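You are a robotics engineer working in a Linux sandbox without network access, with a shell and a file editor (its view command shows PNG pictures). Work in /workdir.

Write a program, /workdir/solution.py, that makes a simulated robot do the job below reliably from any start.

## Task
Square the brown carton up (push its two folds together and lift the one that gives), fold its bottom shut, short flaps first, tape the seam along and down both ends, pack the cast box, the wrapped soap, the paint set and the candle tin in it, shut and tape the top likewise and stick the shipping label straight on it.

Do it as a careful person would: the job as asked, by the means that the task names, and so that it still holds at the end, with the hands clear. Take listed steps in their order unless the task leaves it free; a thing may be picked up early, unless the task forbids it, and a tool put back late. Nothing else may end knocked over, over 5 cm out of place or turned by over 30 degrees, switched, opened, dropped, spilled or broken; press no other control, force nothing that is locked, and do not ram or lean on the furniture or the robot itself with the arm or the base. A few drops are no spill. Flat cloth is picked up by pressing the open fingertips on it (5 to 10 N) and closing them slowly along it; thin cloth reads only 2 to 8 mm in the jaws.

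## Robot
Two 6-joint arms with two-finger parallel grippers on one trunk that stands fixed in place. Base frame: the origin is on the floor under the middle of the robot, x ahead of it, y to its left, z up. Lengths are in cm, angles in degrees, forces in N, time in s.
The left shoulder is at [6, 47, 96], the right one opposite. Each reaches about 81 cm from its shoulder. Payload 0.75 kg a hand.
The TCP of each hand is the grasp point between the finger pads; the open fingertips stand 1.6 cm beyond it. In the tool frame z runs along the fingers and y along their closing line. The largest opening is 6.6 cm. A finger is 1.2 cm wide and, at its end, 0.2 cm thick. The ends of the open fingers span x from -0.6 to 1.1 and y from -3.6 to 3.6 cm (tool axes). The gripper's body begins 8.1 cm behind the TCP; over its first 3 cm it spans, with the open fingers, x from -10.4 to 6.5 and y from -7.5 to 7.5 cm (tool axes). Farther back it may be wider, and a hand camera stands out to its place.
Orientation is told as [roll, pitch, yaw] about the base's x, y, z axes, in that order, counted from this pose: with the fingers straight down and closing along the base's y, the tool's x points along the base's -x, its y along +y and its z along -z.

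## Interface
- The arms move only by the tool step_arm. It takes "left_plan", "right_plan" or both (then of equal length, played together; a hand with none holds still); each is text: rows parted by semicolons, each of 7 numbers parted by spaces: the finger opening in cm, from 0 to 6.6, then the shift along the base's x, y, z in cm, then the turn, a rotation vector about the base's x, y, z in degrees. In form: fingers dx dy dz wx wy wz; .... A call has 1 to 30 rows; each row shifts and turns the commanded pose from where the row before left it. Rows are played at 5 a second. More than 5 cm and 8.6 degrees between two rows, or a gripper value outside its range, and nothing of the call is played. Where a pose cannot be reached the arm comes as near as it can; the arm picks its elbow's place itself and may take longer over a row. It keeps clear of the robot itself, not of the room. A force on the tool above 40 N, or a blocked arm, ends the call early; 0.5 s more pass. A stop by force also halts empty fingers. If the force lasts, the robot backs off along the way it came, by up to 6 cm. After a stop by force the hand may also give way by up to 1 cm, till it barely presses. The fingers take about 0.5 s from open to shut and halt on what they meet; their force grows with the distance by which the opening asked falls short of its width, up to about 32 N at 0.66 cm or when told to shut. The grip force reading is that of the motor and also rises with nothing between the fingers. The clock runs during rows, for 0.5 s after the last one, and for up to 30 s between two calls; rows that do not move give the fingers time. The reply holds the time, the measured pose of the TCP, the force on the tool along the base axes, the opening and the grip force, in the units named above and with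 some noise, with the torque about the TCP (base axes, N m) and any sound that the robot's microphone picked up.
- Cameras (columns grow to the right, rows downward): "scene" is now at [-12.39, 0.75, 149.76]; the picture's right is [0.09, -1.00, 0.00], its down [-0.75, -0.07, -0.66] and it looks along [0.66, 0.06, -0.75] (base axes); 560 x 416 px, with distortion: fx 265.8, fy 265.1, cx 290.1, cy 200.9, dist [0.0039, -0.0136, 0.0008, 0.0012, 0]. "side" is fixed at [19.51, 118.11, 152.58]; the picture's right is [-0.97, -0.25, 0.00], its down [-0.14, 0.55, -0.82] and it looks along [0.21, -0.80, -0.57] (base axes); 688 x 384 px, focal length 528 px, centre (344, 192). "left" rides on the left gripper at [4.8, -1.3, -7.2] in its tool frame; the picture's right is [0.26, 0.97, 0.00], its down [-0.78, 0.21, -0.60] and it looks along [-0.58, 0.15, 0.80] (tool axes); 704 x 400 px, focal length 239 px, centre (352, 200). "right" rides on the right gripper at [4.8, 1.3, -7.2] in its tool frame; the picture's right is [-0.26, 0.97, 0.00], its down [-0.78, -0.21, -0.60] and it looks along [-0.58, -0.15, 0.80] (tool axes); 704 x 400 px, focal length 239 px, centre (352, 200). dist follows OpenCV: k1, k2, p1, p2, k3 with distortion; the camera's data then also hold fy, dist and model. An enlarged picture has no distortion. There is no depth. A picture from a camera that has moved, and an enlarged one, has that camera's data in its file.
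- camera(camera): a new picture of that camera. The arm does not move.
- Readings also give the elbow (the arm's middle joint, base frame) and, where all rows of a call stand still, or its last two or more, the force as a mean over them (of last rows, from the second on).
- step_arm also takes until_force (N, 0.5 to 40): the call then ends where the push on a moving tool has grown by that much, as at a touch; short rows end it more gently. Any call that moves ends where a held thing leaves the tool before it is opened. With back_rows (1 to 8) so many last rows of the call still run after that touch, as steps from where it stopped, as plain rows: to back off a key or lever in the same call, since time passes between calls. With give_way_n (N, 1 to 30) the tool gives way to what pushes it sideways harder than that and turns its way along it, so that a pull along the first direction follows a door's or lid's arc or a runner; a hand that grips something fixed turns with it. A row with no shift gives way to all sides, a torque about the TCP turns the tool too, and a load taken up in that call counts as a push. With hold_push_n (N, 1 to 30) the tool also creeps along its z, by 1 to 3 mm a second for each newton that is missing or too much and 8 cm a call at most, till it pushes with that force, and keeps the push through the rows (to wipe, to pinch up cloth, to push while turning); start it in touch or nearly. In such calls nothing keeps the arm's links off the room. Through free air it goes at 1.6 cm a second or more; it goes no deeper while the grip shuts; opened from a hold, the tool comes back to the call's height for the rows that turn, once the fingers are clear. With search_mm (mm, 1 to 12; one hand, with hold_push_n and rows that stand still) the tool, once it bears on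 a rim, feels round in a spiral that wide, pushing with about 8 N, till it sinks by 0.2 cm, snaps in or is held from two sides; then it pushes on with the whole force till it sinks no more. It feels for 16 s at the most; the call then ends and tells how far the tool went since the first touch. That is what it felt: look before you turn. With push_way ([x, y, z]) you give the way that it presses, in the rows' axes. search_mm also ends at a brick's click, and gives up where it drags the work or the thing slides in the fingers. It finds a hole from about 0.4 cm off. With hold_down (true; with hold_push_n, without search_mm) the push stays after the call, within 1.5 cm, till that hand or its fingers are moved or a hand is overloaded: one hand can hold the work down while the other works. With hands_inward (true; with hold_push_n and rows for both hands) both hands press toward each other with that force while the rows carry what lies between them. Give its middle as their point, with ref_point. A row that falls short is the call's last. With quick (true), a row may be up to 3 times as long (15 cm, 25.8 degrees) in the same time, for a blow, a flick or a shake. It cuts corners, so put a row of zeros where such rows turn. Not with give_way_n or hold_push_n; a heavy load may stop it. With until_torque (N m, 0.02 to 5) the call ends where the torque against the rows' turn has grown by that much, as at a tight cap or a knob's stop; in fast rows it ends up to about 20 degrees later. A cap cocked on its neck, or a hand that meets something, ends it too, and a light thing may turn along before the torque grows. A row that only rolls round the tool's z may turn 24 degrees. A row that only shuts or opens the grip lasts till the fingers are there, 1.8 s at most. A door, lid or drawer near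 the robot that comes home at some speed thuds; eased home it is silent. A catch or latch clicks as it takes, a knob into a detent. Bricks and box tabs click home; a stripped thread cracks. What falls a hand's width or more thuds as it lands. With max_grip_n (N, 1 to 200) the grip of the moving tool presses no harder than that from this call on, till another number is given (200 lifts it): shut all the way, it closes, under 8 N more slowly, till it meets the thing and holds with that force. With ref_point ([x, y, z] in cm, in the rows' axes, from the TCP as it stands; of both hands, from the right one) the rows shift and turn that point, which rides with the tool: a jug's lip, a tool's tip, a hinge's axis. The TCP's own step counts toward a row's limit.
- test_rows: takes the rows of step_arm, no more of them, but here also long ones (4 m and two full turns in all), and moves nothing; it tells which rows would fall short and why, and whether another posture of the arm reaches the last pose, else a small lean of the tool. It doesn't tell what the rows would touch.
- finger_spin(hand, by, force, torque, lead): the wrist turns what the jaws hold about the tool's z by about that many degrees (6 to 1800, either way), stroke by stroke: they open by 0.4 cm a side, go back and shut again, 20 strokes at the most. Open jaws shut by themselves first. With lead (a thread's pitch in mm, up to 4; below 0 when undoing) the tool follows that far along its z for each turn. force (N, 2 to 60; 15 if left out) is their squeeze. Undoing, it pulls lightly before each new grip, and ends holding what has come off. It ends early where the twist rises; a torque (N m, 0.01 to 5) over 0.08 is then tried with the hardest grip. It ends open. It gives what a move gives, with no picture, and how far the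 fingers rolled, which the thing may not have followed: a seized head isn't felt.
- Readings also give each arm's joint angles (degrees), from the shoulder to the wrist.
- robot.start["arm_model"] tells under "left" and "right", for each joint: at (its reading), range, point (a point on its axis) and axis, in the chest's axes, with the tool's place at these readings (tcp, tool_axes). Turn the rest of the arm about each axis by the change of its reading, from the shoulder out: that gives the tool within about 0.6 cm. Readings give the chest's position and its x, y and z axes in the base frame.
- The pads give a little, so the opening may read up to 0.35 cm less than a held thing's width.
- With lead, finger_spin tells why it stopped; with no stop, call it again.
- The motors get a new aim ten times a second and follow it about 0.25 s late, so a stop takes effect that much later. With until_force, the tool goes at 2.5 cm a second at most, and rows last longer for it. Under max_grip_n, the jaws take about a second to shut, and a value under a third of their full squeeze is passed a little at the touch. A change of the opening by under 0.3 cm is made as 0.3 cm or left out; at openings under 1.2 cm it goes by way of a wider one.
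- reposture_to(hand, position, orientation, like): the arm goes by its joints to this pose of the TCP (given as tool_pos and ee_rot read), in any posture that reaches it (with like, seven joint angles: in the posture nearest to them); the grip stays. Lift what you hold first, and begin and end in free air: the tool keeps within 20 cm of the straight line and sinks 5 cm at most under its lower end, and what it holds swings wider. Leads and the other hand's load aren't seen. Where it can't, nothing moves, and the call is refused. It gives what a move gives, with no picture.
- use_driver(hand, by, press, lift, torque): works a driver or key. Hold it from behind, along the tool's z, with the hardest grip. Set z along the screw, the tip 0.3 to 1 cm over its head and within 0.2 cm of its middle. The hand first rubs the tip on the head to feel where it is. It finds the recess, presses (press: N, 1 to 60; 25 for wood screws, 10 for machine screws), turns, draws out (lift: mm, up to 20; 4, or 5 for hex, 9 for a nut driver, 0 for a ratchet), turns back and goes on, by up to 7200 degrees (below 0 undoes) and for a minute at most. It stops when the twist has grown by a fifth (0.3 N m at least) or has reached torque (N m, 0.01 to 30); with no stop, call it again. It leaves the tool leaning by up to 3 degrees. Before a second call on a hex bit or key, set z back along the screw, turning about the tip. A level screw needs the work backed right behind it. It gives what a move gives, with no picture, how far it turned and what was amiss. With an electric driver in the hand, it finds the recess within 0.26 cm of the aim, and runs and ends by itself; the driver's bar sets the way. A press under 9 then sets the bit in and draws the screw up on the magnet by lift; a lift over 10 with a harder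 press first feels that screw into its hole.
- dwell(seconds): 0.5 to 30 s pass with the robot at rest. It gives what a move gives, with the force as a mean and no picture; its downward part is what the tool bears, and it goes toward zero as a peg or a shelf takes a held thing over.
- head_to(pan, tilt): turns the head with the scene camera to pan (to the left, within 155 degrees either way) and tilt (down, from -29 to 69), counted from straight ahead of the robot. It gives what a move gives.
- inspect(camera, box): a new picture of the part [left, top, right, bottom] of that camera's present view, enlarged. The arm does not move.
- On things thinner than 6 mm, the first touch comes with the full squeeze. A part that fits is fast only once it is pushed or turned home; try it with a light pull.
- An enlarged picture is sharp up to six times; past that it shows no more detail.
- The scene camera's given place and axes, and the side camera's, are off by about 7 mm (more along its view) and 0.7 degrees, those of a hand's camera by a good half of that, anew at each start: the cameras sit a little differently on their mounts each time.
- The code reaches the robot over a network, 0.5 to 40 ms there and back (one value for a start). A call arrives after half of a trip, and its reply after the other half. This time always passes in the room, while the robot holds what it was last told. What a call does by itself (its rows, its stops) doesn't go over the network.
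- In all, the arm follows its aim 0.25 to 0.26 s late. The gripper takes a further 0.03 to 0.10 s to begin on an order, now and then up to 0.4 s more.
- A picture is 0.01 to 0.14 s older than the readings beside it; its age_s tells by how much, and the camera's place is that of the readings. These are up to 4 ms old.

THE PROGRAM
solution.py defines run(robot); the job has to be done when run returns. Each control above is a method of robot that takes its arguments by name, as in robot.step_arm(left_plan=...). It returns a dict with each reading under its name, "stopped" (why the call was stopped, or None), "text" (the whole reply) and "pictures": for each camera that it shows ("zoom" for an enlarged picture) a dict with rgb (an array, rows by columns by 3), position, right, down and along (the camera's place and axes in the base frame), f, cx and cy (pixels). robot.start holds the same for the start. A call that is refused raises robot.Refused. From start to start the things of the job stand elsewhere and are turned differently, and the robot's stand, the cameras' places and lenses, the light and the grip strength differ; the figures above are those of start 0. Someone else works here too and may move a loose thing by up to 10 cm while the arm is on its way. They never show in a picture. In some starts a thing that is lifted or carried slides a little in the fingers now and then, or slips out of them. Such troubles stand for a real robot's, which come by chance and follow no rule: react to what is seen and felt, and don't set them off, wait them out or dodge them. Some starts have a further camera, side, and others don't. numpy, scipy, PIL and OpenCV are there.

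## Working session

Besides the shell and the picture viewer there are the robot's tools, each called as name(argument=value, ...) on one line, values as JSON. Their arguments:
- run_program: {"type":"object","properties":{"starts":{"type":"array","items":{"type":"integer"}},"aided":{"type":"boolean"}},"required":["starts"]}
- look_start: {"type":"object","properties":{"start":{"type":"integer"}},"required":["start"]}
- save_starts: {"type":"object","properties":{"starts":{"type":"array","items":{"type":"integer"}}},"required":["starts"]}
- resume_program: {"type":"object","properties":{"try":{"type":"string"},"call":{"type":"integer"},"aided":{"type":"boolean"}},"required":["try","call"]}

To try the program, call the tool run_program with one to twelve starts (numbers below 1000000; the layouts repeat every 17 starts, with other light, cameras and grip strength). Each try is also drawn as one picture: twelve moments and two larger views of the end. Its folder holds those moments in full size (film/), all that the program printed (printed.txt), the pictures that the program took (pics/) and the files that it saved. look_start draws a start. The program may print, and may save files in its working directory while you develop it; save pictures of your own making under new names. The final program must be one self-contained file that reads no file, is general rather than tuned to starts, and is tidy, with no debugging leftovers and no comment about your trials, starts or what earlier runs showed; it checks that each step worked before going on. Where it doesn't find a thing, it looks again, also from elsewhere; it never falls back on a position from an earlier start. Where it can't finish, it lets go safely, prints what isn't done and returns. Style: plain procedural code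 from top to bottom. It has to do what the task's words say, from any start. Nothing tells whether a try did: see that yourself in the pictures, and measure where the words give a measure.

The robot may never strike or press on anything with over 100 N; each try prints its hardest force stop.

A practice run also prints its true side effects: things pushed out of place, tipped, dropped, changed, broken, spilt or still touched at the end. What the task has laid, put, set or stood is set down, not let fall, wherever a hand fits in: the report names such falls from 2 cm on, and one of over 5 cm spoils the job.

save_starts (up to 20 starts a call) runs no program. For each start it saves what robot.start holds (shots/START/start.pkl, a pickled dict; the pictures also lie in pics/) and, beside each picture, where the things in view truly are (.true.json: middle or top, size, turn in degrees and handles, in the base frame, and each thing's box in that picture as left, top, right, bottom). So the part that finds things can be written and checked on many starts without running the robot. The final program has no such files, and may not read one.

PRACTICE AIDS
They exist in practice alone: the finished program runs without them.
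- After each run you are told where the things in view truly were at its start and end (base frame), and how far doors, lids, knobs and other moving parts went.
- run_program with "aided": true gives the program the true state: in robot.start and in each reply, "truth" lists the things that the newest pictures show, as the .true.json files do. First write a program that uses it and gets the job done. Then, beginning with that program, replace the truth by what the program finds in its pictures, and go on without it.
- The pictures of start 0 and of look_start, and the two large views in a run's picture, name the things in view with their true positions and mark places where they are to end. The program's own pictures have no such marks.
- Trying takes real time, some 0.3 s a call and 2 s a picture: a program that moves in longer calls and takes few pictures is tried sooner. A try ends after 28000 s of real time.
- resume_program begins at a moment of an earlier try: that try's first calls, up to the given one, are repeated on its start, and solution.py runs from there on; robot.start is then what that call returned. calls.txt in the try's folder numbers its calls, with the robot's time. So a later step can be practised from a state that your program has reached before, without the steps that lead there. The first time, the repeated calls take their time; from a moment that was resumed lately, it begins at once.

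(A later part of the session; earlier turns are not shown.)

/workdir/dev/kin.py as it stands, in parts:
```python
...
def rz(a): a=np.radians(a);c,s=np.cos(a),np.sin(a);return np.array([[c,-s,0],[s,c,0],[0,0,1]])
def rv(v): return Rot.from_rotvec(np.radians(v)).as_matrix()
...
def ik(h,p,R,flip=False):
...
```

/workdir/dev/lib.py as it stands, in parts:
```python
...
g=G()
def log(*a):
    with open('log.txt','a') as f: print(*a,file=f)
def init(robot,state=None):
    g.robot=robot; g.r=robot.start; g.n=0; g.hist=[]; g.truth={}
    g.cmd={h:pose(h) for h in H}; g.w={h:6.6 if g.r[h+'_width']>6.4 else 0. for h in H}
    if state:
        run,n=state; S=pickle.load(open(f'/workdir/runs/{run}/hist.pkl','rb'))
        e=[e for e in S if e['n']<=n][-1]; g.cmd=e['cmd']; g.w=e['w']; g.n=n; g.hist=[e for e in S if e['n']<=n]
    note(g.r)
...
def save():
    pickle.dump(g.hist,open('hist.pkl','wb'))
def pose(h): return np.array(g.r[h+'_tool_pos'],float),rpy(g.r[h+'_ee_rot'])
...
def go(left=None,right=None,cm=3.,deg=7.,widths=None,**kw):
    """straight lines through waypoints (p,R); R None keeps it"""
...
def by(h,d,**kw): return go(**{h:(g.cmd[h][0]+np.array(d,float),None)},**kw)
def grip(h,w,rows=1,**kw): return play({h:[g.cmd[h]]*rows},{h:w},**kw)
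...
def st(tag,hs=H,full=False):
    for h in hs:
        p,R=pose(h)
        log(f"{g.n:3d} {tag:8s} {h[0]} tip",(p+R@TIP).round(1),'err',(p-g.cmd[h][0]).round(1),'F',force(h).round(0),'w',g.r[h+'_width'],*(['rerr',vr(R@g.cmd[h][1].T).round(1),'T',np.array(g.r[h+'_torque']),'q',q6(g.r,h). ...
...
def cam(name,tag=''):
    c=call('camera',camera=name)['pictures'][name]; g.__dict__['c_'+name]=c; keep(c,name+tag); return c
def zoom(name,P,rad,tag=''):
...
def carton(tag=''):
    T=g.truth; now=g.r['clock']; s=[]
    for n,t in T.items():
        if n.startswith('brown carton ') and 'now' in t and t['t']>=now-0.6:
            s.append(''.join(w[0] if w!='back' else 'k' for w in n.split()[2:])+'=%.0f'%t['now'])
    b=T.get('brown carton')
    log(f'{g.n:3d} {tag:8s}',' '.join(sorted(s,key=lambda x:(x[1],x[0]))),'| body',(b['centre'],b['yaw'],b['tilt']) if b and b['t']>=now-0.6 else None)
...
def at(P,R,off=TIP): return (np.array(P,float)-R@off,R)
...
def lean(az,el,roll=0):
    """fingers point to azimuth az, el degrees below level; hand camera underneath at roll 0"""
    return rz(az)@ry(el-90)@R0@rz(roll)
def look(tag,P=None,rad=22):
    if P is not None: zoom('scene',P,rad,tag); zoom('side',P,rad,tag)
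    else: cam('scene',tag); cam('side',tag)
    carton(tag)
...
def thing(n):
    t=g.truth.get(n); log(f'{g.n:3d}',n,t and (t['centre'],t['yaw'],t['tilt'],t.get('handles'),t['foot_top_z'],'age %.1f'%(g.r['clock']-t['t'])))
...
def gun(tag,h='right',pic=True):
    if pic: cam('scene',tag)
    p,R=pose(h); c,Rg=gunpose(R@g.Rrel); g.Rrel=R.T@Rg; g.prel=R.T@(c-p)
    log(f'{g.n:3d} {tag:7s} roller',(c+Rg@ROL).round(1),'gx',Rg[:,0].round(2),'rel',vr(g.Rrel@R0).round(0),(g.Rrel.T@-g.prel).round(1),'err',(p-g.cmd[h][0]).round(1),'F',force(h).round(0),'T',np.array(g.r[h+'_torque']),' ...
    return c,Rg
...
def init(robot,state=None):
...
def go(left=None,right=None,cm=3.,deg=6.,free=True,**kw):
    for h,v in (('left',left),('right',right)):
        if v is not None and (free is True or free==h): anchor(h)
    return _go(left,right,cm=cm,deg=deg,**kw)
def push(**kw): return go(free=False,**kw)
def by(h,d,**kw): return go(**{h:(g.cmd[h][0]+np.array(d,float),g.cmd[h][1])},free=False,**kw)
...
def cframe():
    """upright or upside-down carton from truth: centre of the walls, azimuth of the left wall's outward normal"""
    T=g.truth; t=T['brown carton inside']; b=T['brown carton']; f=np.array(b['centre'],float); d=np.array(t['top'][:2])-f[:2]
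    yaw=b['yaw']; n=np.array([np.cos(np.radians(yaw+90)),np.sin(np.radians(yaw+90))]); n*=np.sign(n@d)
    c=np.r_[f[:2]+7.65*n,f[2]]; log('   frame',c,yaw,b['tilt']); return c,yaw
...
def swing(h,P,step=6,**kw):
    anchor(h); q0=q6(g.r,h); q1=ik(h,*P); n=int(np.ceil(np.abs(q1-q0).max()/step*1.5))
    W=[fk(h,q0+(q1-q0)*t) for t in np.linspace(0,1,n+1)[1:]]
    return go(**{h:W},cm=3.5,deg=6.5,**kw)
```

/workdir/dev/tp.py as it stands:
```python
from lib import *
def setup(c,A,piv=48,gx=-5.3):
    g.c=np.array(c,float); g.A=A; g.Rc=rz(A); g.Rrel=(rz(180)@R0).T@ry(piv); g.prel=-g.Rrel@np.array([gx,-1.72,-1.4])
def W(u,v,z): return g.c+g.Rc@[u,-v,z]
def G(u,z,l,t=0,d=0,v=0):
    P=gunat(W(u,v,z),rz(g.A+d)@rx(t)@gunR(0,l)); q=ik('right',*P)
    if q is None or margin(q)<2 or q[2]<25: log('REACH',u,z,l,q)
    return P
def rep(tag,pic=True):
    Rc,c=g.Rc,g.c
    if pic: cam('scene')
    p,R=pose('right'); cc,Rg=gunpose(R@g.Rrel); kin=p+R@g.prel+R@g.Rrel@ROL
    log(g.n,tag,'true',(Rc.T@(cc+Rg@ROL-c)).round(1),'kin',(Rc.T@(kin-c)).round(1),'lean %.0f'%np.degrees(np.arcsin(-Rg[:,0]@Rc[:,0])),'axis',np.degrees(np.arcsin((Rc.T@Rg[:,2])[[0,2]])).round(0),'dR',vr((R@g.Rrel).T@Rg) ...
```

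View /workdir/v/a.png

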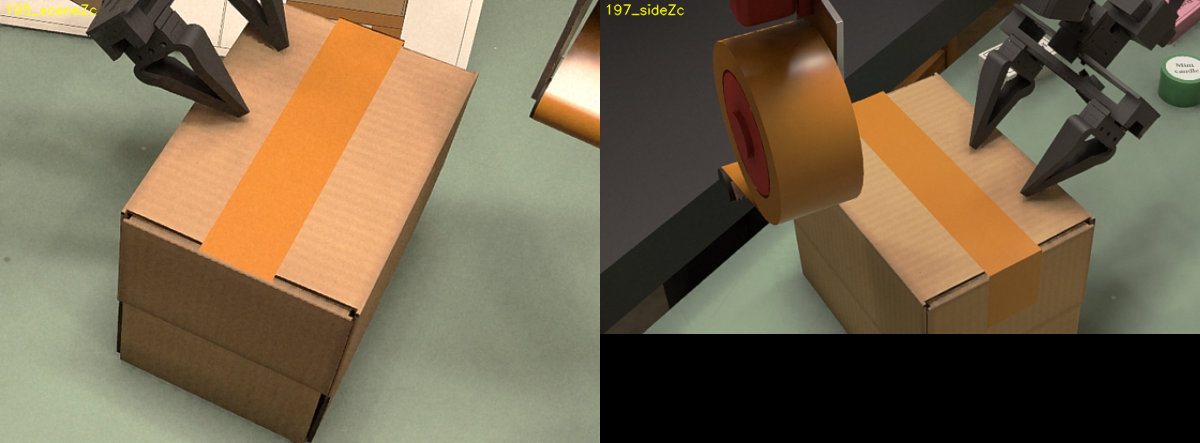

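```bash
cd /workdir
cat > /tmp/t.py <<'E'
import sys; sys.path.insert(0,'/workdir/dev')
import tp
from tp import *
tp.log=lambda *a:None
for piv,gx in ((48,-5.3),(60,-7.5)):
    setup([37.7,-8.7,0],158,piv,gx); print(piv)
    for a in ((-16,93,0,-12),(-8.5,86.5,-10,0),(-8.5,86.5,-10,-12),(-10,92.5,0,-12),(8.5,91.6,32,-12),(13,91.5,62,-2,10),(9,89,65,0,10),(9,89,75,0,10),(9,89,75,15,10),(9,89,85,0,0)):
        P=G(*a); q=ik('right',*P); print(a,None if q is None else q.round(0),(P[0]-P[1][:,2]*HA).round(0))
E
python3 /tmp/t.py
cat > solution.py <<'E'
import sys; sys.path.insert(0,'/workdir/dev')
from tp import *
def run(robot):
    init(robot,('034_start11',143))
    try: main()
    finally: save()
def main():
    t=g.truth['red tape gun']; O=np.array(t['centre']); O[2]=74; Rg=rz(t['yaw']); R=Rg@rz(186)@R0
    P=O+Rg@[-7.2,-1.72,0]+[0.7,0,0]
    go(right=(P+[0,0,8],R)); go(right=(P+[0,0,2.0],R),cm=1); st('dn',['right'],1)
    grip('right',0,2,max_grip_n=200); by('right',[0,0,26],cm=1.5); g.Rrel=R.T@Rg@ry(55); gun('held'); log(vr(R.T@Rg@g.Rrel.T))
    zoom('side',P+[3,0,24],20,'b'); zoom('scene',P+[3,0,24],20,'b'); cam('right','Z')
    go(right=([38,-42,104],pose('right')[1])); swing('right',([38,-42,106],lean(20,80))); gun('sw');  zoom('side',[38,-42,104],20,'c'); zoom('scene',[38,-42,104],20,'c'); cam('right','Z')
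E
```

```text
48
(-16, 93, 0, -12) [ 18.  18.  70.  46.  61. -62.] [ 49. -33. 124.]
(-8.5, 86.5, -10, 0) [ 25.  26.  66.  37.  65. -48.] [ 50. -26. 120.]
(-8.5, 86.5, -10, -12) [ 19.  17.  86.  56.  57. -69.] [ 47. -33. 117.]
(-10, 92.5, 0, -12) [ 23.   9.  84.  45.  53. -61.] [ 43. -31. 124.]
(8.5, 91.6, 32, -12) [ 85.  -8. 112. -63.  43.  43.] [  9. -16. 119.]
(13, 91.5, 62, -2, 10) [107.  12. 106. -80.  66.  44.] [ -5. -10. 110.]
(9, 89, 65, 0, 10) [103.  13. 112. -86.  63.  48.] [ -2. -11. 107.]
(9, 89, 75, 0, 10) [106.  21. 112. -92.  72.  53.] [ -5. -10. 101.]
(9, 89, 75, 15, 10) [104.  23. 103. -80.  67.  30.] [ -4.  -7. 104.]
(9, 89, 85, 0, 0) [106.  38.  95. -90.  85.  46.] [-7. -4. 95.]
60
(-16, 93, 0, -12) [ 20.  23.  51.  31.  77. -47.] [ 49. -31. 129.]
(-8.5, 86.5, -10, 0) [ 27.  36.  40.  26.  86. -36.] [ 52. -24. 124.]
(-8.5, 86.5, -10, -12) [ 21.  20.  71.  39.  69. -53.] [ 49. -31. 122.]
(-10, 92.5, 0, -12) [ 26.  13.  68.  29.  69. -46.] [ 44. -29. 129.]
(8.5, 91.6, 32, -12) [ 87.  -4.  99. -48.  60.  30.] [  7. -13. 124.]
(13, 91.5, 62, -2, 10) [109.  19.  91. -69.  80.  34.] [ -8.  -6. 112.]
(9, 89, 65, 0, 10) [106.  19.  98. -73.  76.  38.] [ -6.  -7. 108.]
(9, 89, 75, 0, 10) [109.  27.  98. -79.  83.  43.] [ -8.  -6. 102.]
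(9, 89, 75, 15, 10) [107.  31.  88. -71.  82.  22.] [ -8.  -2. 104.]
(9, 89, 85, 0, 0) [108.  46.  78. -81.  96.  37.] [-10.   1.  96.]
```

resume_program(try="034_start11", call=143, aided=true)

```text
start 11: the program ran to its end; ended at 234 s after 16 calls; force stops 0; side effects: order carton back bottom is still touched; order carton front bottom is still touched; order gun is still touched; picture: runs/041_start11/film.png
truly, at the start (base frame, cm): brown carton middle [36.7, 6.3, 74.2], turned -86.0 degrees; cast box middle [25.5, 25.1, 75.5], turned -113.0 degrees; brown carton inside top [32.5, 6.0, 81.8], turned -86.0 degrees; wrapped soap middle [35.7, 46.4, 75.3], turned -97.0 degrees; paint set middle [23.5, -31.2, 75.6], turned -77.0 degrees; candle tin middle [42.9, 34.3, 75.8], turned 36.0 degrees; shipping label middle [55.2, 29.6, 81.5], turned -72.0 degrees; brown carton back bottom flap middle [29.2, -9.3, 75.1], turned to 0.0 degrees (shut 90.0, open 0.0); brown carton front bottom flap middle [28.1, 5.6, 74.2], turned to 0.0 degrees (shut 90.0, open 0.0); brown carton left bottom flap middle [28.2, 9.2, 74.8], turned to 0.0 degrees (shut 90.0, open 0.0); brown carton back wall middle [37.8, -8.6, 75.1], turned to 178.0 degrees (shut 90.0, open 0.0); brown carton left wall middle [36.4, 9.8, 74.8], turned to 2.0 degrees (shut 90.0, open 0.0); brown carton right bottom flap middle [29.9, -12.8, 74.4], turned to -0.0 degrees (shut 90.0, open 0.0); brown carton right wall middle [38.1, -12.2, 74.4], turned to 2.0 degrees (shut 90.0, open 0.0); label feeder middle [57.6, 30.4, 77.7], turned -72.0 degrees; brown carton left top flap middle [44.6, 10.5, 74.8], turned to 0.0 degrees (shut 90.0, open 0.0)
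truly, at the end (base frame, cm): brown carton middle [34.9, -15.8, 86.4], turned -22.0 degrees; cast box middle [25.5, 27.2, 75.5], turned -107.0 degrees; brown carton inside top [37.8, -8.7, 90.6], turned -22.0 degrees; wrapped soap middle [35.7, 46.4, 75.3], turned -97.0 degrees; paint set middle [23.5, -31.2, 75.6], turned -77.0 degrees; candle tin middle [42.9, 34.3, 75.8], turned 36.0 degrees; shipping label middle [55.2, 29.6, 81.5], turned -72.0 degrees; brown carton left bottom flap middle [30.8, -5.9, 89.7], turned to 106.8 degrees (shut 90.0, open 0.0); brown carton left wall middle [27.4, -4.6, 86.4], turned to 89.8 degrees (shut 90.0, open 0.0); brown carton back bottom flap middle [39.2, -5.1, 91.1], turned to 91.4 degrees (shut 90.0, open 0.0); brown carton front bottom flap middle [36.3, -12.3, 91.2], turned to 90.3 degrees (shut 90.0, open 0.0); red tape gun middle [33.5, -44.9, 100.9], turned -166.0 degrees; brown carton back wall middle [40.6, -1.6, 86.4], turned to 90.2 degrees (shut 90.0, open 0.0); brown carton left top flap middle [27.4, -4.6, 78.1], turned to -0.0 degrees (shut 90.0, open 0.0); brown carton right bottom flap middle [44.8, -11.5, 89.7], turned to 107.6 degrees (shut 90.0, open 0.0); brown carton front top flap middle [35.1, -15.5, 77.8], turned to 5.5 degrees (shut 90.0, open 0.0)
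truly, parts that move: brown carton back bottom flap turns from 90 (shut) to 0 (open) degrees: 0 at the start, 0 to 91.4 on the way, 91.4 at the end; brown carton front bottom flap turns from 90 (shut) to 0 (open) degrees: 0 at the start, 0 to 90.3 on the way, 90.3 at the end; brown carton left bottom flap turns from 90 (shut) to 0 (open) degrees: 0 at the start, 0 to 107.4 on the way, 106.8 at the end; brown carton back wall turns from 90 (shut) to 0 (open) degrees: 178 at the start, 90.1 to 178 on the way, 90.2 at the end; brown carton left wall turns from 90 (shut) to 0 (open) degrees: 2 at the start, 2 to 89.9 on the way, 89.8 at the end; brown carton right bottom flap turns from 90 (shut) to 0 (open) degrees: -0 at the start, -0 to 107.6 on the way, 107.6 at the end; brown carton right wall turns from 90 (shut) to 0 (open) degrees: 2 at the start, 2 to 89.9 on the way, 89.9 at the end; brown carton left top flap turns from 90 (shut) to 0 (open) degrees: 0 at the start, 0 to 0 on the way, -0 at the end
```

```bash
cd /workdir; ./show 3 600 Z
```

```text
runs/041_start11
145 dn       r tip [ 38.3 -41.4  74.4] err [-0.2  0.  -0. ] F [2. 0. 3.] w 6.58 rerr [ 0.3 -0.1  0. ] T [-0.04  0.12  0.02] q [ 10.  22. 126.   0.  31. 167.]
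148 held    roller [ 54.1 -39.   86.2] gx [ 0.61  0.24 -0.76] rel [  74.    1. -163.] [-7.2 -1.9 -1.7] err [ 0.5 -0.1 -0.8] F [ 0. -0. -8.] T [-0.12  0.16 -0.01] w 2.17
[-3.17 48.68  5.08]
156 sw      roller [ 24.3 -42.1  89.3] gx [-0.52 -0.13 -0.84] rel [  78.   -4. -161.] [-7.1 -1.6 -1.7] err [-0.   0.1  0.1] F [ 5.  0. -3.] T [ 0.15 -0.14  0.01] w 2.17
159 233.6 s camera
11:51
```

View /workdir/v/a.png

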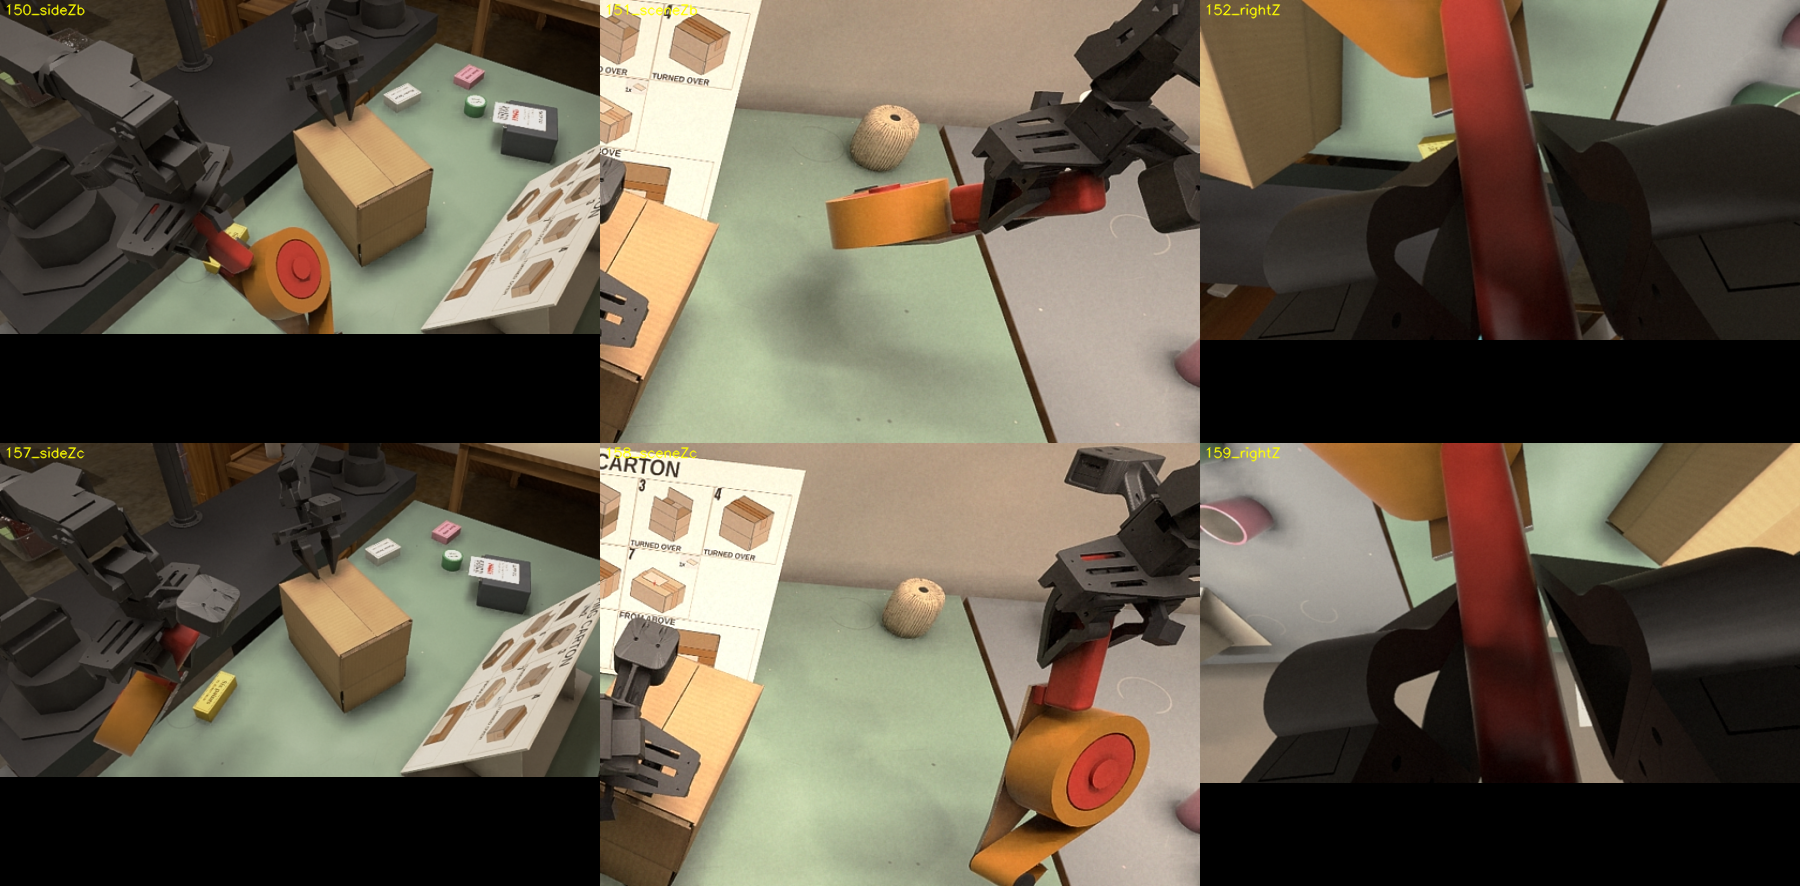

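```bash
cd /workdir; cat > solution.py <<'E'
import sys; sys.path.insert(0,'/workdir/dev')
from tp import *
def run(robot):
    init(robot,('039_start11',177))
    try: main()
    finally: save()
def main():
    setup([37.7,-8.7,0],158); cam('right','Z')
    push(right=[G(13.5,92,75,5,10,2)],cm=0.5,deg=3); rep('corner'); cam('right','Z')
    for u in (11,9.5,8):
        push(right=[G(u,92,75,5,10,2.5)],cm=0.4,deg=3); rep('in')
    cam('right','Z')
    for z in (91,90,89):
        push(right=[G(8,z,75,5,10,2.7)],cm=0.4,deg=3); rep('dn')
    push(right=[G(14,89,72,0,10,2),G(15,92,50,0,10)],cm=0.7,deg=3); rep('cut')
    push(right=[G(15,97,40)],cm=0.7,deg=3); rep('cut'); cam('right','Z')
    go(right=[G(12,99,20),G(-3,99,0,0,0,-14)]); look('c',W(5,0,89),14)
E
```

```text
(no output)
```

resume_program(try="039_start11", call=177, aided=true)

```text
start 11: the program ran to its end; ended at 296 s after 26 calls; force stops 0; side effects: order carton back bottom is still touched; order gun is still touched; picture: runs/042_start11/film.png
truly, at the start (base frame, cm): brown carton middle [36.7, 6.3, 74.2], turned -86.0 degrees; cast box middle [25.5, 25.1, 75.5], turned -113.0 degrees; brown carton inside top [32.5, 6.0, 81.8], turned -86.0 degrees; wrapped soap middle [35.7, 46.4, 75.3], turned -97.0 degrees; paint set middle [23.5, -31.2, 75.6], turned -77.0 degrees; candle tin middle [42.9, 34.3, 75.8], turned 36.0 degrees; shipping label middle [55.2, 29.6, 81.5], turned -72.0 degrees; brown carton back bottom flap middle [29.2, -9.3, 75.1], turned to 0.0 degrees (shut 90.0, open 0.0); brown carton front bottom flap middle [28.1, 5.6, 74.2], turned to 0.0 degrees (shut 90.0, open 0.0); brown carton left bottom flap middle [28.2, 9.2, 74.8], turned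 to 0.0 degrees (shut 90.0, open 0.0); brown carton back wall middle [37.8, -8.6, 75.1], turned to 178.0 degrees (shut 90.0, open 0.0); brown carton left wall middle [36.4, 9.8, 74.8], turned to 2.0 degrees (shut 90.0, open 0.0); brown carton right bottom flap middle [29.9, -12.8, 74.4], turned to -0.0 degrees (shut 90.0, open 0.0); brown carton right wall middle [38.1, -12.2, 74.4], turned to 2.0 degrees (shut 90.0, open 0.0); label feeder middle [57.6, 30.4, 77.7], turned -72.0 degrees; brown carton left top flap middle [44.6, 10.5, 74.8], turned to 0.0 degrees (shut 90.0, open 0.0)
truly, at the end (base frame, cm): brown carton middle [38.3, -17.2, 86.4], turned -15.0 degrees; cast box middle [25.5, 27.2, 75.5], turned -107.0 degrees; brown carton inside top [40.2, -9.8, 90.6], turned -15.0 degrees; wrapped soap middle [35.7, 46.4, 75.3], turned -97.0 degrees; paint set middle [23.5, -31.2, 75.6], turned -77.0 degrees; candle tin middle [42.9, 34.3, 75.8], turned 36.0 degrees; shipping label middle [55.2, 29.6, 81.5], turned -72.0 degrees; brown carton back bottom flap middle [41.3, -6.1, 91.1], turned to 91.2 degrees (shut 90.0, open 0.0); brown carton back wall middle [42.2, -2.4, 86.4], turned to 90.2 degrees (shut 90.0, open 0.0); red tape gun middle [39.9, -25.0, 113.5], turned 158.0 degrees; brown carton right bottom flap middle [47.5, -11.7, 89.8], turned to 105.1 degrees (shut 90.0, open 0.0); brown carton front bottom flap middle [39.3, -13.5, 91.1], turned to 91.2 degrees (shut 90.0, open 0.0); brown carton left bottom flap middle [33.0, -7.9, 89.8], turned to 104.8 degrees (shut 90.0, open 0.0); brown carton right wall middle [51.1, -12.6, 86.4], turned to 89.8 degrees (shut 90.0, open 0.0); brown carton left wall middle [29.4, -7.0, 86.4], turned to 89.8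 degrees (shut 90.0, open 0.0); brown carton right top flap middle [51.1, -12.6, 78.2], turned to 0.0 degrees (shut 90.0, open 0.0)
truly, parts that move: brown carton back bottom flap turns from 90 (shut) to 0 (open) degrees: 0 at the start, 0 to 91.2 on the way, 91.2 at the end; brown carton front bottom flap turns from 90 (shut) to 0 (open) degrees: 0 at the start, 0 to 91.3 on the way, 91.2 at the end; brown carton left bottom flap turns from 90 (shut) to 0 (open) degrees: 0 at the start, 0 to 106.2 on the way, 104.8 at the end; brown carton back wall turns from 90 (shut) to 0 (open) degrees: 178 at the start, 90.2 to 178 on the way, 90.2 at the end; brown carton left wall turns from 90 (shut) to 0 (open) degrees: 2 at the start, 2 to 89.8 on the way, 89.8 at the end; brown carton right bottom flap turns from 90 (shut) to 0 (open) degrees: -0 at the start, -0 to 105.2 on the way, 105.1 at the end; brown carton right wall turns from 90 (shut) to 0 (open) degrees: 2 at the start, 2 to 89.8 on the way, 89.8 at the end; brown carton left top flap turns from 90 (shut) to 0 (open) degrees: 0 at the start, 0 to 0 on the way, 0 at the end
```

```bash
cd /workdir; ./show 3 520 Z
```

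```text
runs/042_start11
180 corner true [13.6 -0.8 91.2] kin [13.7 -2.3 92.7] lean 72 axis [-10.   8.] dR [-2. -2. -3.] T [-0.03 -0.38 -0.07] w 2.17
   ! 182  ['heard: rip']
183 in true [12.  -0.  90.2] kin [11.8 -2.9 92.2] lean 71 axis [-6.  7.] dR [ 1. -7. -5.] T [ 0.05 -0.65 -0.09] w 2.2
185 in true [10.8  0.5 90. ] kin [10.4 -2.9 92.3] lean 71 axis [-4.  6.] dR [ 3. -9. -6.] T [ 0.03 -0.67 -0.24] w 2.2
   ! 186  ['heard: rip']
187 in true [10.   1.3 89.1] kin [ 9.  -2.9 92.1] lean 68 axis [-1.  5.] dR [  5. -11.  -9.] T [ 0.01 -0.78 -0.28] w 2.27
190 dn true [ 9.9  1.2 88.4] kin [ 8.9 -3.  91.6] lean 67 axis [-0.  4.] dR [  5. -11.  -9.] T [ 0.12 -0.78 -0.09] w 2.27
192 dn true [ 9.9  1.2 87.6] kin [ 8.9 -3.1 90.7] lean 67 axis [-0.  4.] dR [  5. -11.  -9.] T [ 0.06 -0.84 -0.17] w 2.27
   ! 193  ['heard: rip']
194 dn true [ 9.8  1.3 86.7] kin [ 8.9 -3.  89.7] lean 68 axis [-0.  4.] dR [  5. -11.  -8.] T [ 0.09 -0.9  -0.11] w 2.27
   ! 195  ['heard: snap']
196 cut true [17.3  3.8 90.3] kin [15.  -0.3 92.5] lean 44 axis [1. 4.] dR [  6. -11.  -8.] T [-0.08 -0.17 -0.13] w 2.27
198 cut true [18.1  2.8 96.3] kin [15.  -0.4 97.9] lean 33 axis [9. 5.] dR [  5. -10.  -8.] T [-0.19 -0.23  0.09] w 2.27
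203 c        fbf=91 kbf=91 lbf=105 rbf=105 ftf=1 ktf=0 rtf=0 kw=90 lw=90 rw=90 | body ([38.3, -17.2, 86.4], -15.0, 90)
203 296.0 s inspect
11:53
```

View /workdir/v/a.png

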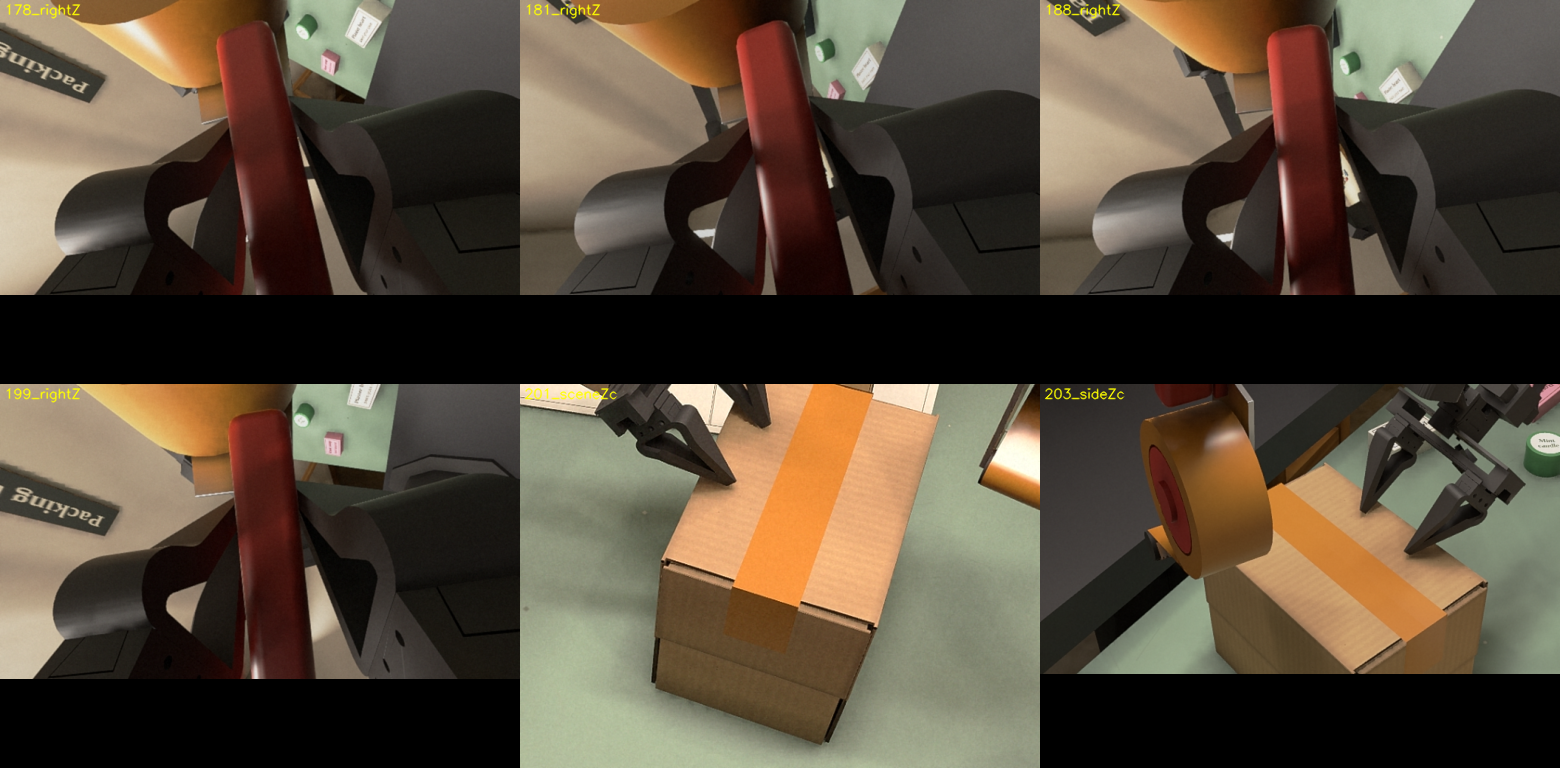

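```bash
cd /workdir
cat > /tmp/t.py <<'E'
import sys; sys.path.insert(0,'/workdir/dev')
from lib import *
def hand(c,A,h,phi,roll,beta=40,d=7.65):
    n=rz(A-90)@[1,0,0]; s=1 if h=='left' else -1
    R=rv(n*phi)@lean(A+90*s,beta*np.cos(np.radians(phi)),roll)
    P=np.r_[c,85.6-5.6*abs(phi)/180+9*np.sin(np.radians(abs(phi)))]+s*n*d
    return at(P,R)
for c,A in (((40,-10),162),((35,-11),150),((36,-5),150),((36,-5),180)):
  for sg in (1,-1):
    for h in H:
      for roll in (180,):
        Q=[ik(h,*hand(c,A,h,sg*p,roll)) for p in range(0,181,30)]
        print(c,A,sg,h,roll,'q4',[int(q[3]) if q is not None else None for q in Q],'q5',[int(q[4]) if q is not None else None for q in Q],'q6',[int(q[5]) if q is not None else None for q in Q])
E
python3 /tmp/t.py
```

```text
(40, -10) 162 1 left 180 q4 [56, 60, 80, 99, 110, 88, 59] q5 [58, 86, 88, 76, 56, 40, 55] q6 [82, 115, 134, 142, 161, -151, -102]
(40, -10) 162 1 right 180 q4 [98, 82, 98, 127, 157, 156, 112] q5 [32, 56, 73, 80, 66, 38, 35] q6 [47, 81, 91, 102, 124, 155, -149]
(40, -10) 162 -1 left 180 q4 [56, 82, 108, 99, 80, 60, 59] q5 [58, 41, 55, 76, 88, 84, 55] q6 [82, 35, -15, -36, -45, -66, -102]
(40, -10) 162 -1 right 180 q4 [98, 149, 155, 126, 99, 86, 112] q5 [32, 31, 62, 79, 74, 56, 35] q6 [47, -17, -53, -76, -90, -105, -149]
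(35, -11) 150 1 left 180 q4 [53, None, None, 93, 100, 80, 55] q5 [67, None, None, 84, 63, 48, 64] q6 [80, None, None, 149, 167, -149, -103]
(35, -11) 150 1 right 180 q4 [143, 106, 121, 157, -163, -158, 155] q5 [23, 45, 70, 87, 73, 42, 35] q6 [22, 69, 76, 90, 116, 137, -171]
(35, -11) 150 -1 left 180 q4 [53, 76, 98, 93, None, None, 55] q5 [67, 50, 63, 84, None, None, 64] q6 [80, 36, -9, -29, None, None, -103]
(35, -11) 150 -1 right 180 q4 [143, -154, -164, 155, 122, 113, 155] q5 [23, 33, 68, 87, 72, 48, 35] q6 [22, -48, -64, -88, -106, -120, -171]
(36, -5) 150 1 left 180 q4 [54, 57, 75, 90, 97, 80, 57] q5 [68, 96, 101, 89, 68, 53, 65] q6 [72, 106, 131, 143, 163, -155, -112]
(36, -5) 150 1 right 180 q4 [153, 113, 131, 167, -156, -148, 163] q5 [18, 39, 64, 79, 65, 38, 28] q6 [18, 71, 78, 92, 112, 130, -171]
(36, -5) 150 -1 left 180 q4 [54, 76, 96, 90, 75, 57, 57] q5 [68, 54, 68, 89, 101, 94, 65] q6 [72, 29, -13, -35, -48, -75, -112]
(36, -5) 150 -1 right 180 q4 [153, -143, -157, 166, 132, 120, 163] q5 [18, 31, 62, 79, 66, 42, 28] q6 [18, -56, -68, -87, -104, -117, -171]
(36, -5) 180 1 left 180 q4 [79, 74, 94, 123, 147, 137, 89] q5 [35, 59, 71, 71, 55, 29, 34] q6 [68, 95, 106, 115, 133, 171, -124]
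(36, -5) 180 1 right 180 q4 [80, 71, 86, 111, 134, 127, 90] q5 [42, 66, 80, 80, 65, 39, 41] q6 [55, 86, 99, 112, 133, 170, -137]
(36, -5) 180 -1 left 180 q4 [79, 128, 145, 122, 95, 77, 89] q5 [35, 26, 52, 71, 72, 58, 34] q6 [68, 1, -43, -63, -75, -88, -124]
(36, -5) 180 -1 right 180 q4 [80, 119, 132, 110, 87, 73, 90] q5 [42, 36, 62, 80, 79, 64, 41] q6 [55, 0, -43, -66, -81, -98, -137]
```

```bash
cd /workdir; cat > solution.py <<'E'
import sys; sys.path.insert(0,'/workdir/dev')
from tp import *
def run(robot):
    init(robot,('042_start11',203))
    try: main()
    finally: save()
def main():
    e=[e for e in g.hist if e['n']==144][-1]; P,R=[e for e in g.hist if e['n']==147][-1]['cmd']
    t0=[t for t in [e for e in g.hist if e['n']==141][-1]['r']['truth'] if t['name']=='red tape gun'][0]; log(P,t0['centre'],t0['yaw'])
    by('left',[0,0,6],cm=1.5)
    swing('right',([38,-42,106],lean(20,80))); swing('right',([38,-42,104],R)); gun('sw')
    go(right=(P+[0,0,16],R)); gun('16')
    for z in (12,8,4,1,0.2):
        push(right=(P+[0,0,z],R),cm=1); gun('dn')
    grip('right',6.6,2); by('right',[0,0,12],cm=1.5); cam('scene'); thing('red tape gun')
    go(right=[(P+[0,0,16],rz(-90)@R0),([35,-40,100],R0)][:0]+[(P+[0,0,18],R)]); swing('right',([35,-40,100],lean(60,60,180)))
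    cam('scene'); c,yaw=cframe(); A=yaw+180; c=c[:2]; c1=np.array([37,-8]); A1=160
    def hand(h,phi,d=7.65,up=0,beta=40):
        t=phi/180; a=A+(A1-A)*t; n=rz(a-90)@[1,0,0]; s=1 if h=='left' else -1
        R=rv(-n*phi)@lean(a+90*s,beta*np.cos(np.radians(phi)),180)
        P=np.r_[c+(c1-c)*t,85.6-5.4*t+up+11*np.sin(np.radians(phi))**0.6]+s*n*d
        return at(P,R)
    both=lambda *a,**k:{h:hand(h,*a,**k) for h in H}
    swing('left',hand('left',0,13,16)); swing('right',hand('right',0,13,16))
    go(**both(0,11)); look('a',np.r_[c,86]); go(**both(0,8.5),cm=1); st('8.5')
    for d in (7.7,7.2,6.7):
        push(**both(0,d),cm=0.4); st('in'); 
    cam('scene'); carton()
    p0=0
    for p1 in (5,45,90,135,175,180):
        S=[both(p,6.7) for p in np.linspace(p0,p1,9)[1:]]; p0=p1
        push(**{h:[s[h] for s in S] for h in H},cm=1.5,deg=5); st('p%d'%p1); look('f',np.r_[c,88]) if p1 in (90,180) else (cam('scene'),carton())
    push(**both(180,6.7,-0.6),cm=0.3); st('dn'); push(**both(180,10,-0.4),cm=0.6); go(**both(180,13,14)); look('e',np.r_[c,84]); cframe()
E
```

```text
(no output)
```

resume_program(try="042_start11", call=203, aided=true)

```text
start 11: the program crashed; ended at 296 s after 0 calls; force stops 0; side effects: order carton back bottom is still touched; order gun is still touched; picture: runs/043_start11/film.png
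truly, at the start (base frame, cm): brown carton middle [36.7, 6.3, 74.2], turned -86.0 degrees; cast box middle [25.5, 25.1, 75.5], turned -113.0 degrees; brown carton inside top [32.5, 6.0, 81.8], turned -86.0 degrees; wrapped soap middle [35.7, 46.4, 75.3], turned -97.0 degrees; paint set middle [23.5, -31.2, 75.6], turned -77.0 degrees; candle tin middle [42.9, 34.3, 75.8], turned 36.0 degrees; shipping label middle [55.2, 29.6, 81.5], turned -72.0 degrees; brown carton back bottom flap middle [29.2, -9.3, 75.1], turned to 0.0 degrees (shut 90.0, open 0.0); brown carton front bottom flap middle [28.1, 5.6, 74.2], turned to 0.0 degrees (shut 90.0, open 0.0); brown carton left bottom flap middle [28.2, 9.2, 74.8], turned to 0.0 degrees (shut 90.0, open 0.0); brown carton back wall middle [37.8, -8.6, 75.1], turned to 178.0 degrees (shut 90.0, open 0.0); brown carton left wall middle [36.4, 9.8, 74.8], turned to 2.0 degrees (shut 90.0, open 0.0); brown carton right bottom flap middle [29.9, -12.8, 74.4], turned to -0.0 degrees (shut 90.0, open 0.0); brown carton right wall middle [38.1, -12.2, 74.4], turned to 2.0 degrees (shut 90.0, open 0.0); label feeder middle [57.6, 30.4, 77.7], turned -72.0 degrees; brown carton left top flap middle [44.6, 10.5, 74.8], turned to 0.0 degrees (shut 90.0, open 0.0)
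truly, at the end (base frame, cm): brown carton middle [38.3, -17.2, 86.4], turned -15.0 degrees; cast box middle [25.5, 27.2, 75.5], turned -107.0 degrees; brown carton inside top [40.2, -9.8, 90.6], turned -15.0 degrees; wrapped soap middle [35.7, 46.4, 75.3], turned -97.0 degrees; paint set middle [23.5, -31.2, 75.6], turned -77.0 degrees; candle tin middle [42.9, 34.3, 75.8], turned 36.0 degrees; shipping label middle [55.2, 29.6, 81.5], turned -72.0 degrees; brown carton back bottom flap middle [41.3, -6.1, 91.1], turned to 91.2 degrees (shut 90.0, open 0.0); brown carton back wall middle [42.2, -2.4, 86.4], turned to 90.2 degrees (shut 90.0, open 0.0); red tape gun middle [39.9, -25.0, 113.5], turned 158.0 degrees; brown carton right bottom flap middle [47.5, -11.7, 89.8], turned to 105.1 degrees (shut 90.0, open 0.0); brown carton front bottom flap middle [39.3, -13.5, 91.1], turned to 91.2 degrees (shut 90.0, open 0.0); brown carton left bottom flap middle [33.0, -7.9, 89.8], turned to 104.8 degrees (shut 90.0, open 0.0); brown carton right wall middle [51.1, -12.6, 86.4], turned to 89.8 degrees (shut 90.0, open 0.0); brown carton left wall middle [29.4, -7.0, 86.4], turned to 89.8 degrees (shut 90.0, open 0.0); brown carton right top flap middle [51.1, -12.6, 78.2], turned to 0.0 degrees (shut 90.0, open 0.0)
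truly, parts that move: brown carton back bottom flap turns from 90 (shut) to 0 (open) degrees: 0 at the start, 0 to 91.2 on the way, 91.2 at the end; brown carton front bottom flap turns from 90 (shut) to 0 (open) degrees: 0 at the start, 0 to 91.3 on the way, 91.2 at the end; brown carton left bottom flap turns from 90 (shut) to 0 (open) degrees: 0 at the start, 0 to 106.2 on the way, 104.8 at the end; brown carton back wall turns from 90 (shut) to 0 (open) degrees: 178 at the start, 90.2 to 178 on the way, 90.2 at the end; brown carton left wall turns from 90 (shut) to 0 (open) degrees: 2 at the start, 2 to 89.8 on the way, 89.8 at the end; brown carton right bottom flap turns from 90 (shut) to 0 (open) degrees: -0 at the start, -0 to 105.2 on the way, 105.1 at the end; brown carton right wall turns from 90 (shut) to 0 (open) degrees: 2 at the start, 2 to 89.8 on the way, 89.8 at the end; brown carton left top flap turns from 90 (shut) to 0 (open) degrees: 0 at the start, 0 to 0 on the way, 0 at the end
Traceback (most recent call last):
  File "solution.py", line 5, in run
    try: main()
         ~~~~^^
  File "solution.py", line 9, in main
    t0=[t for t in [e for e in g.hist if e['n']==141][-1]['r']['truth'] if t['name']=='red tape gun'][0]; log(P,t0['centre'],t0['yaw'])
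       ~~~~~~~~~~~~~~~~~~~~~~~~~~~~~~~~~~~~~~~~~~~~~~~~~~~~~~~~~~~~~~~~~~~~~~~~~~~~~~~~~~~~~~~~~~~~~~^^^
IndexError: list index out of range
```

```bash
cd /workdir; ./show 4 450 Z
```

```text
runs/043_start11
Traceback (most recent call last):
  File "solution.py", line 5, in run
    try: main()
         ~~~~^^
  File "solution.py", line 9, in main
    t0=[t for t in [e for e in g.hist if e['n']==141][-1]['r']['truth'] if t['name']=='red tape gun'][0]; log(P,t0['centre'],t0['yaw'])
       ~~~~~~~~~~~~~~~~~~~~~~~~~~~~~~~~~~~~~~~~~~~~~~~~~~~~~~~~~~~~~~~~~~~~~~~~~~~~~~~~~~~~~~~~~~~~~~^^^
IndexError: list index out of range
203 296.0 s inspect
12:03
```

View /workdir/v/a.png

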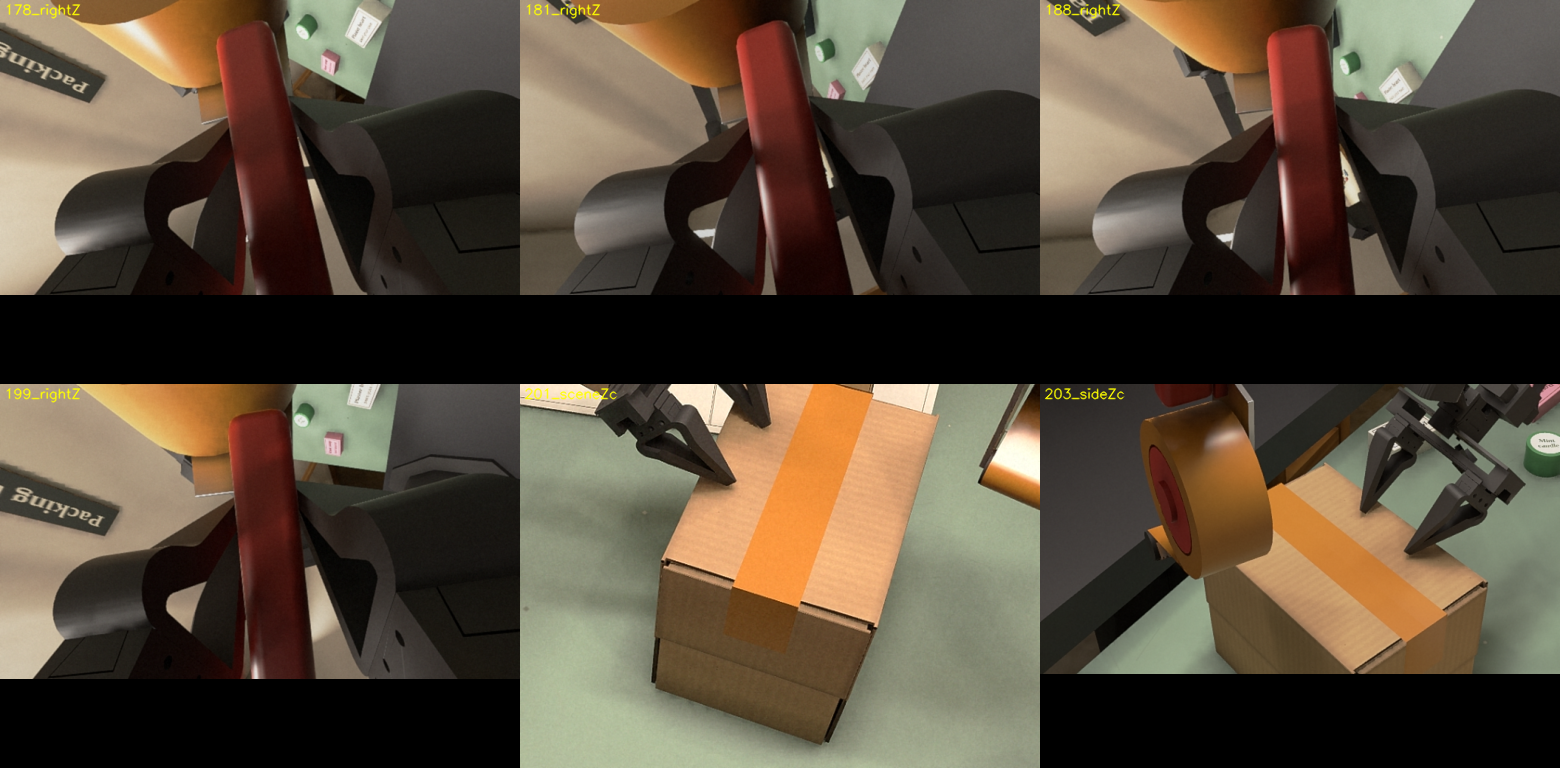

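```bash
cd /workdir; sed -i 's|^F=\$(ls|python3 -c "from PIL import Image; Image.new(\x27RGB\x27,(8,8)).save(\x27v/a.png\x27)"\nF=$(ls|' show; cat show | tail -2; grep gun runs/034*/log.txt; sed -i '/^    t0=\[t for/d' solution.py
```

```text
python3 -c "from PIL import Image; Image.new('RGB',(8,8)).save('v/a.png')"
F=$(ls $R/my/*${3}*.png 2>/dev/null); [ -n "$F" ] && python3 mont.py v/a.png ${1:-4} ${2:-480} $F; tail -1 $R/calls.txt; date +%H:%M
141 red tape gun ([44.0, -37.9, 76.9], 16.0, 0, [[35.5, -42.1, 76.9]], [74.0, 79.8], 'age 3.3')
```

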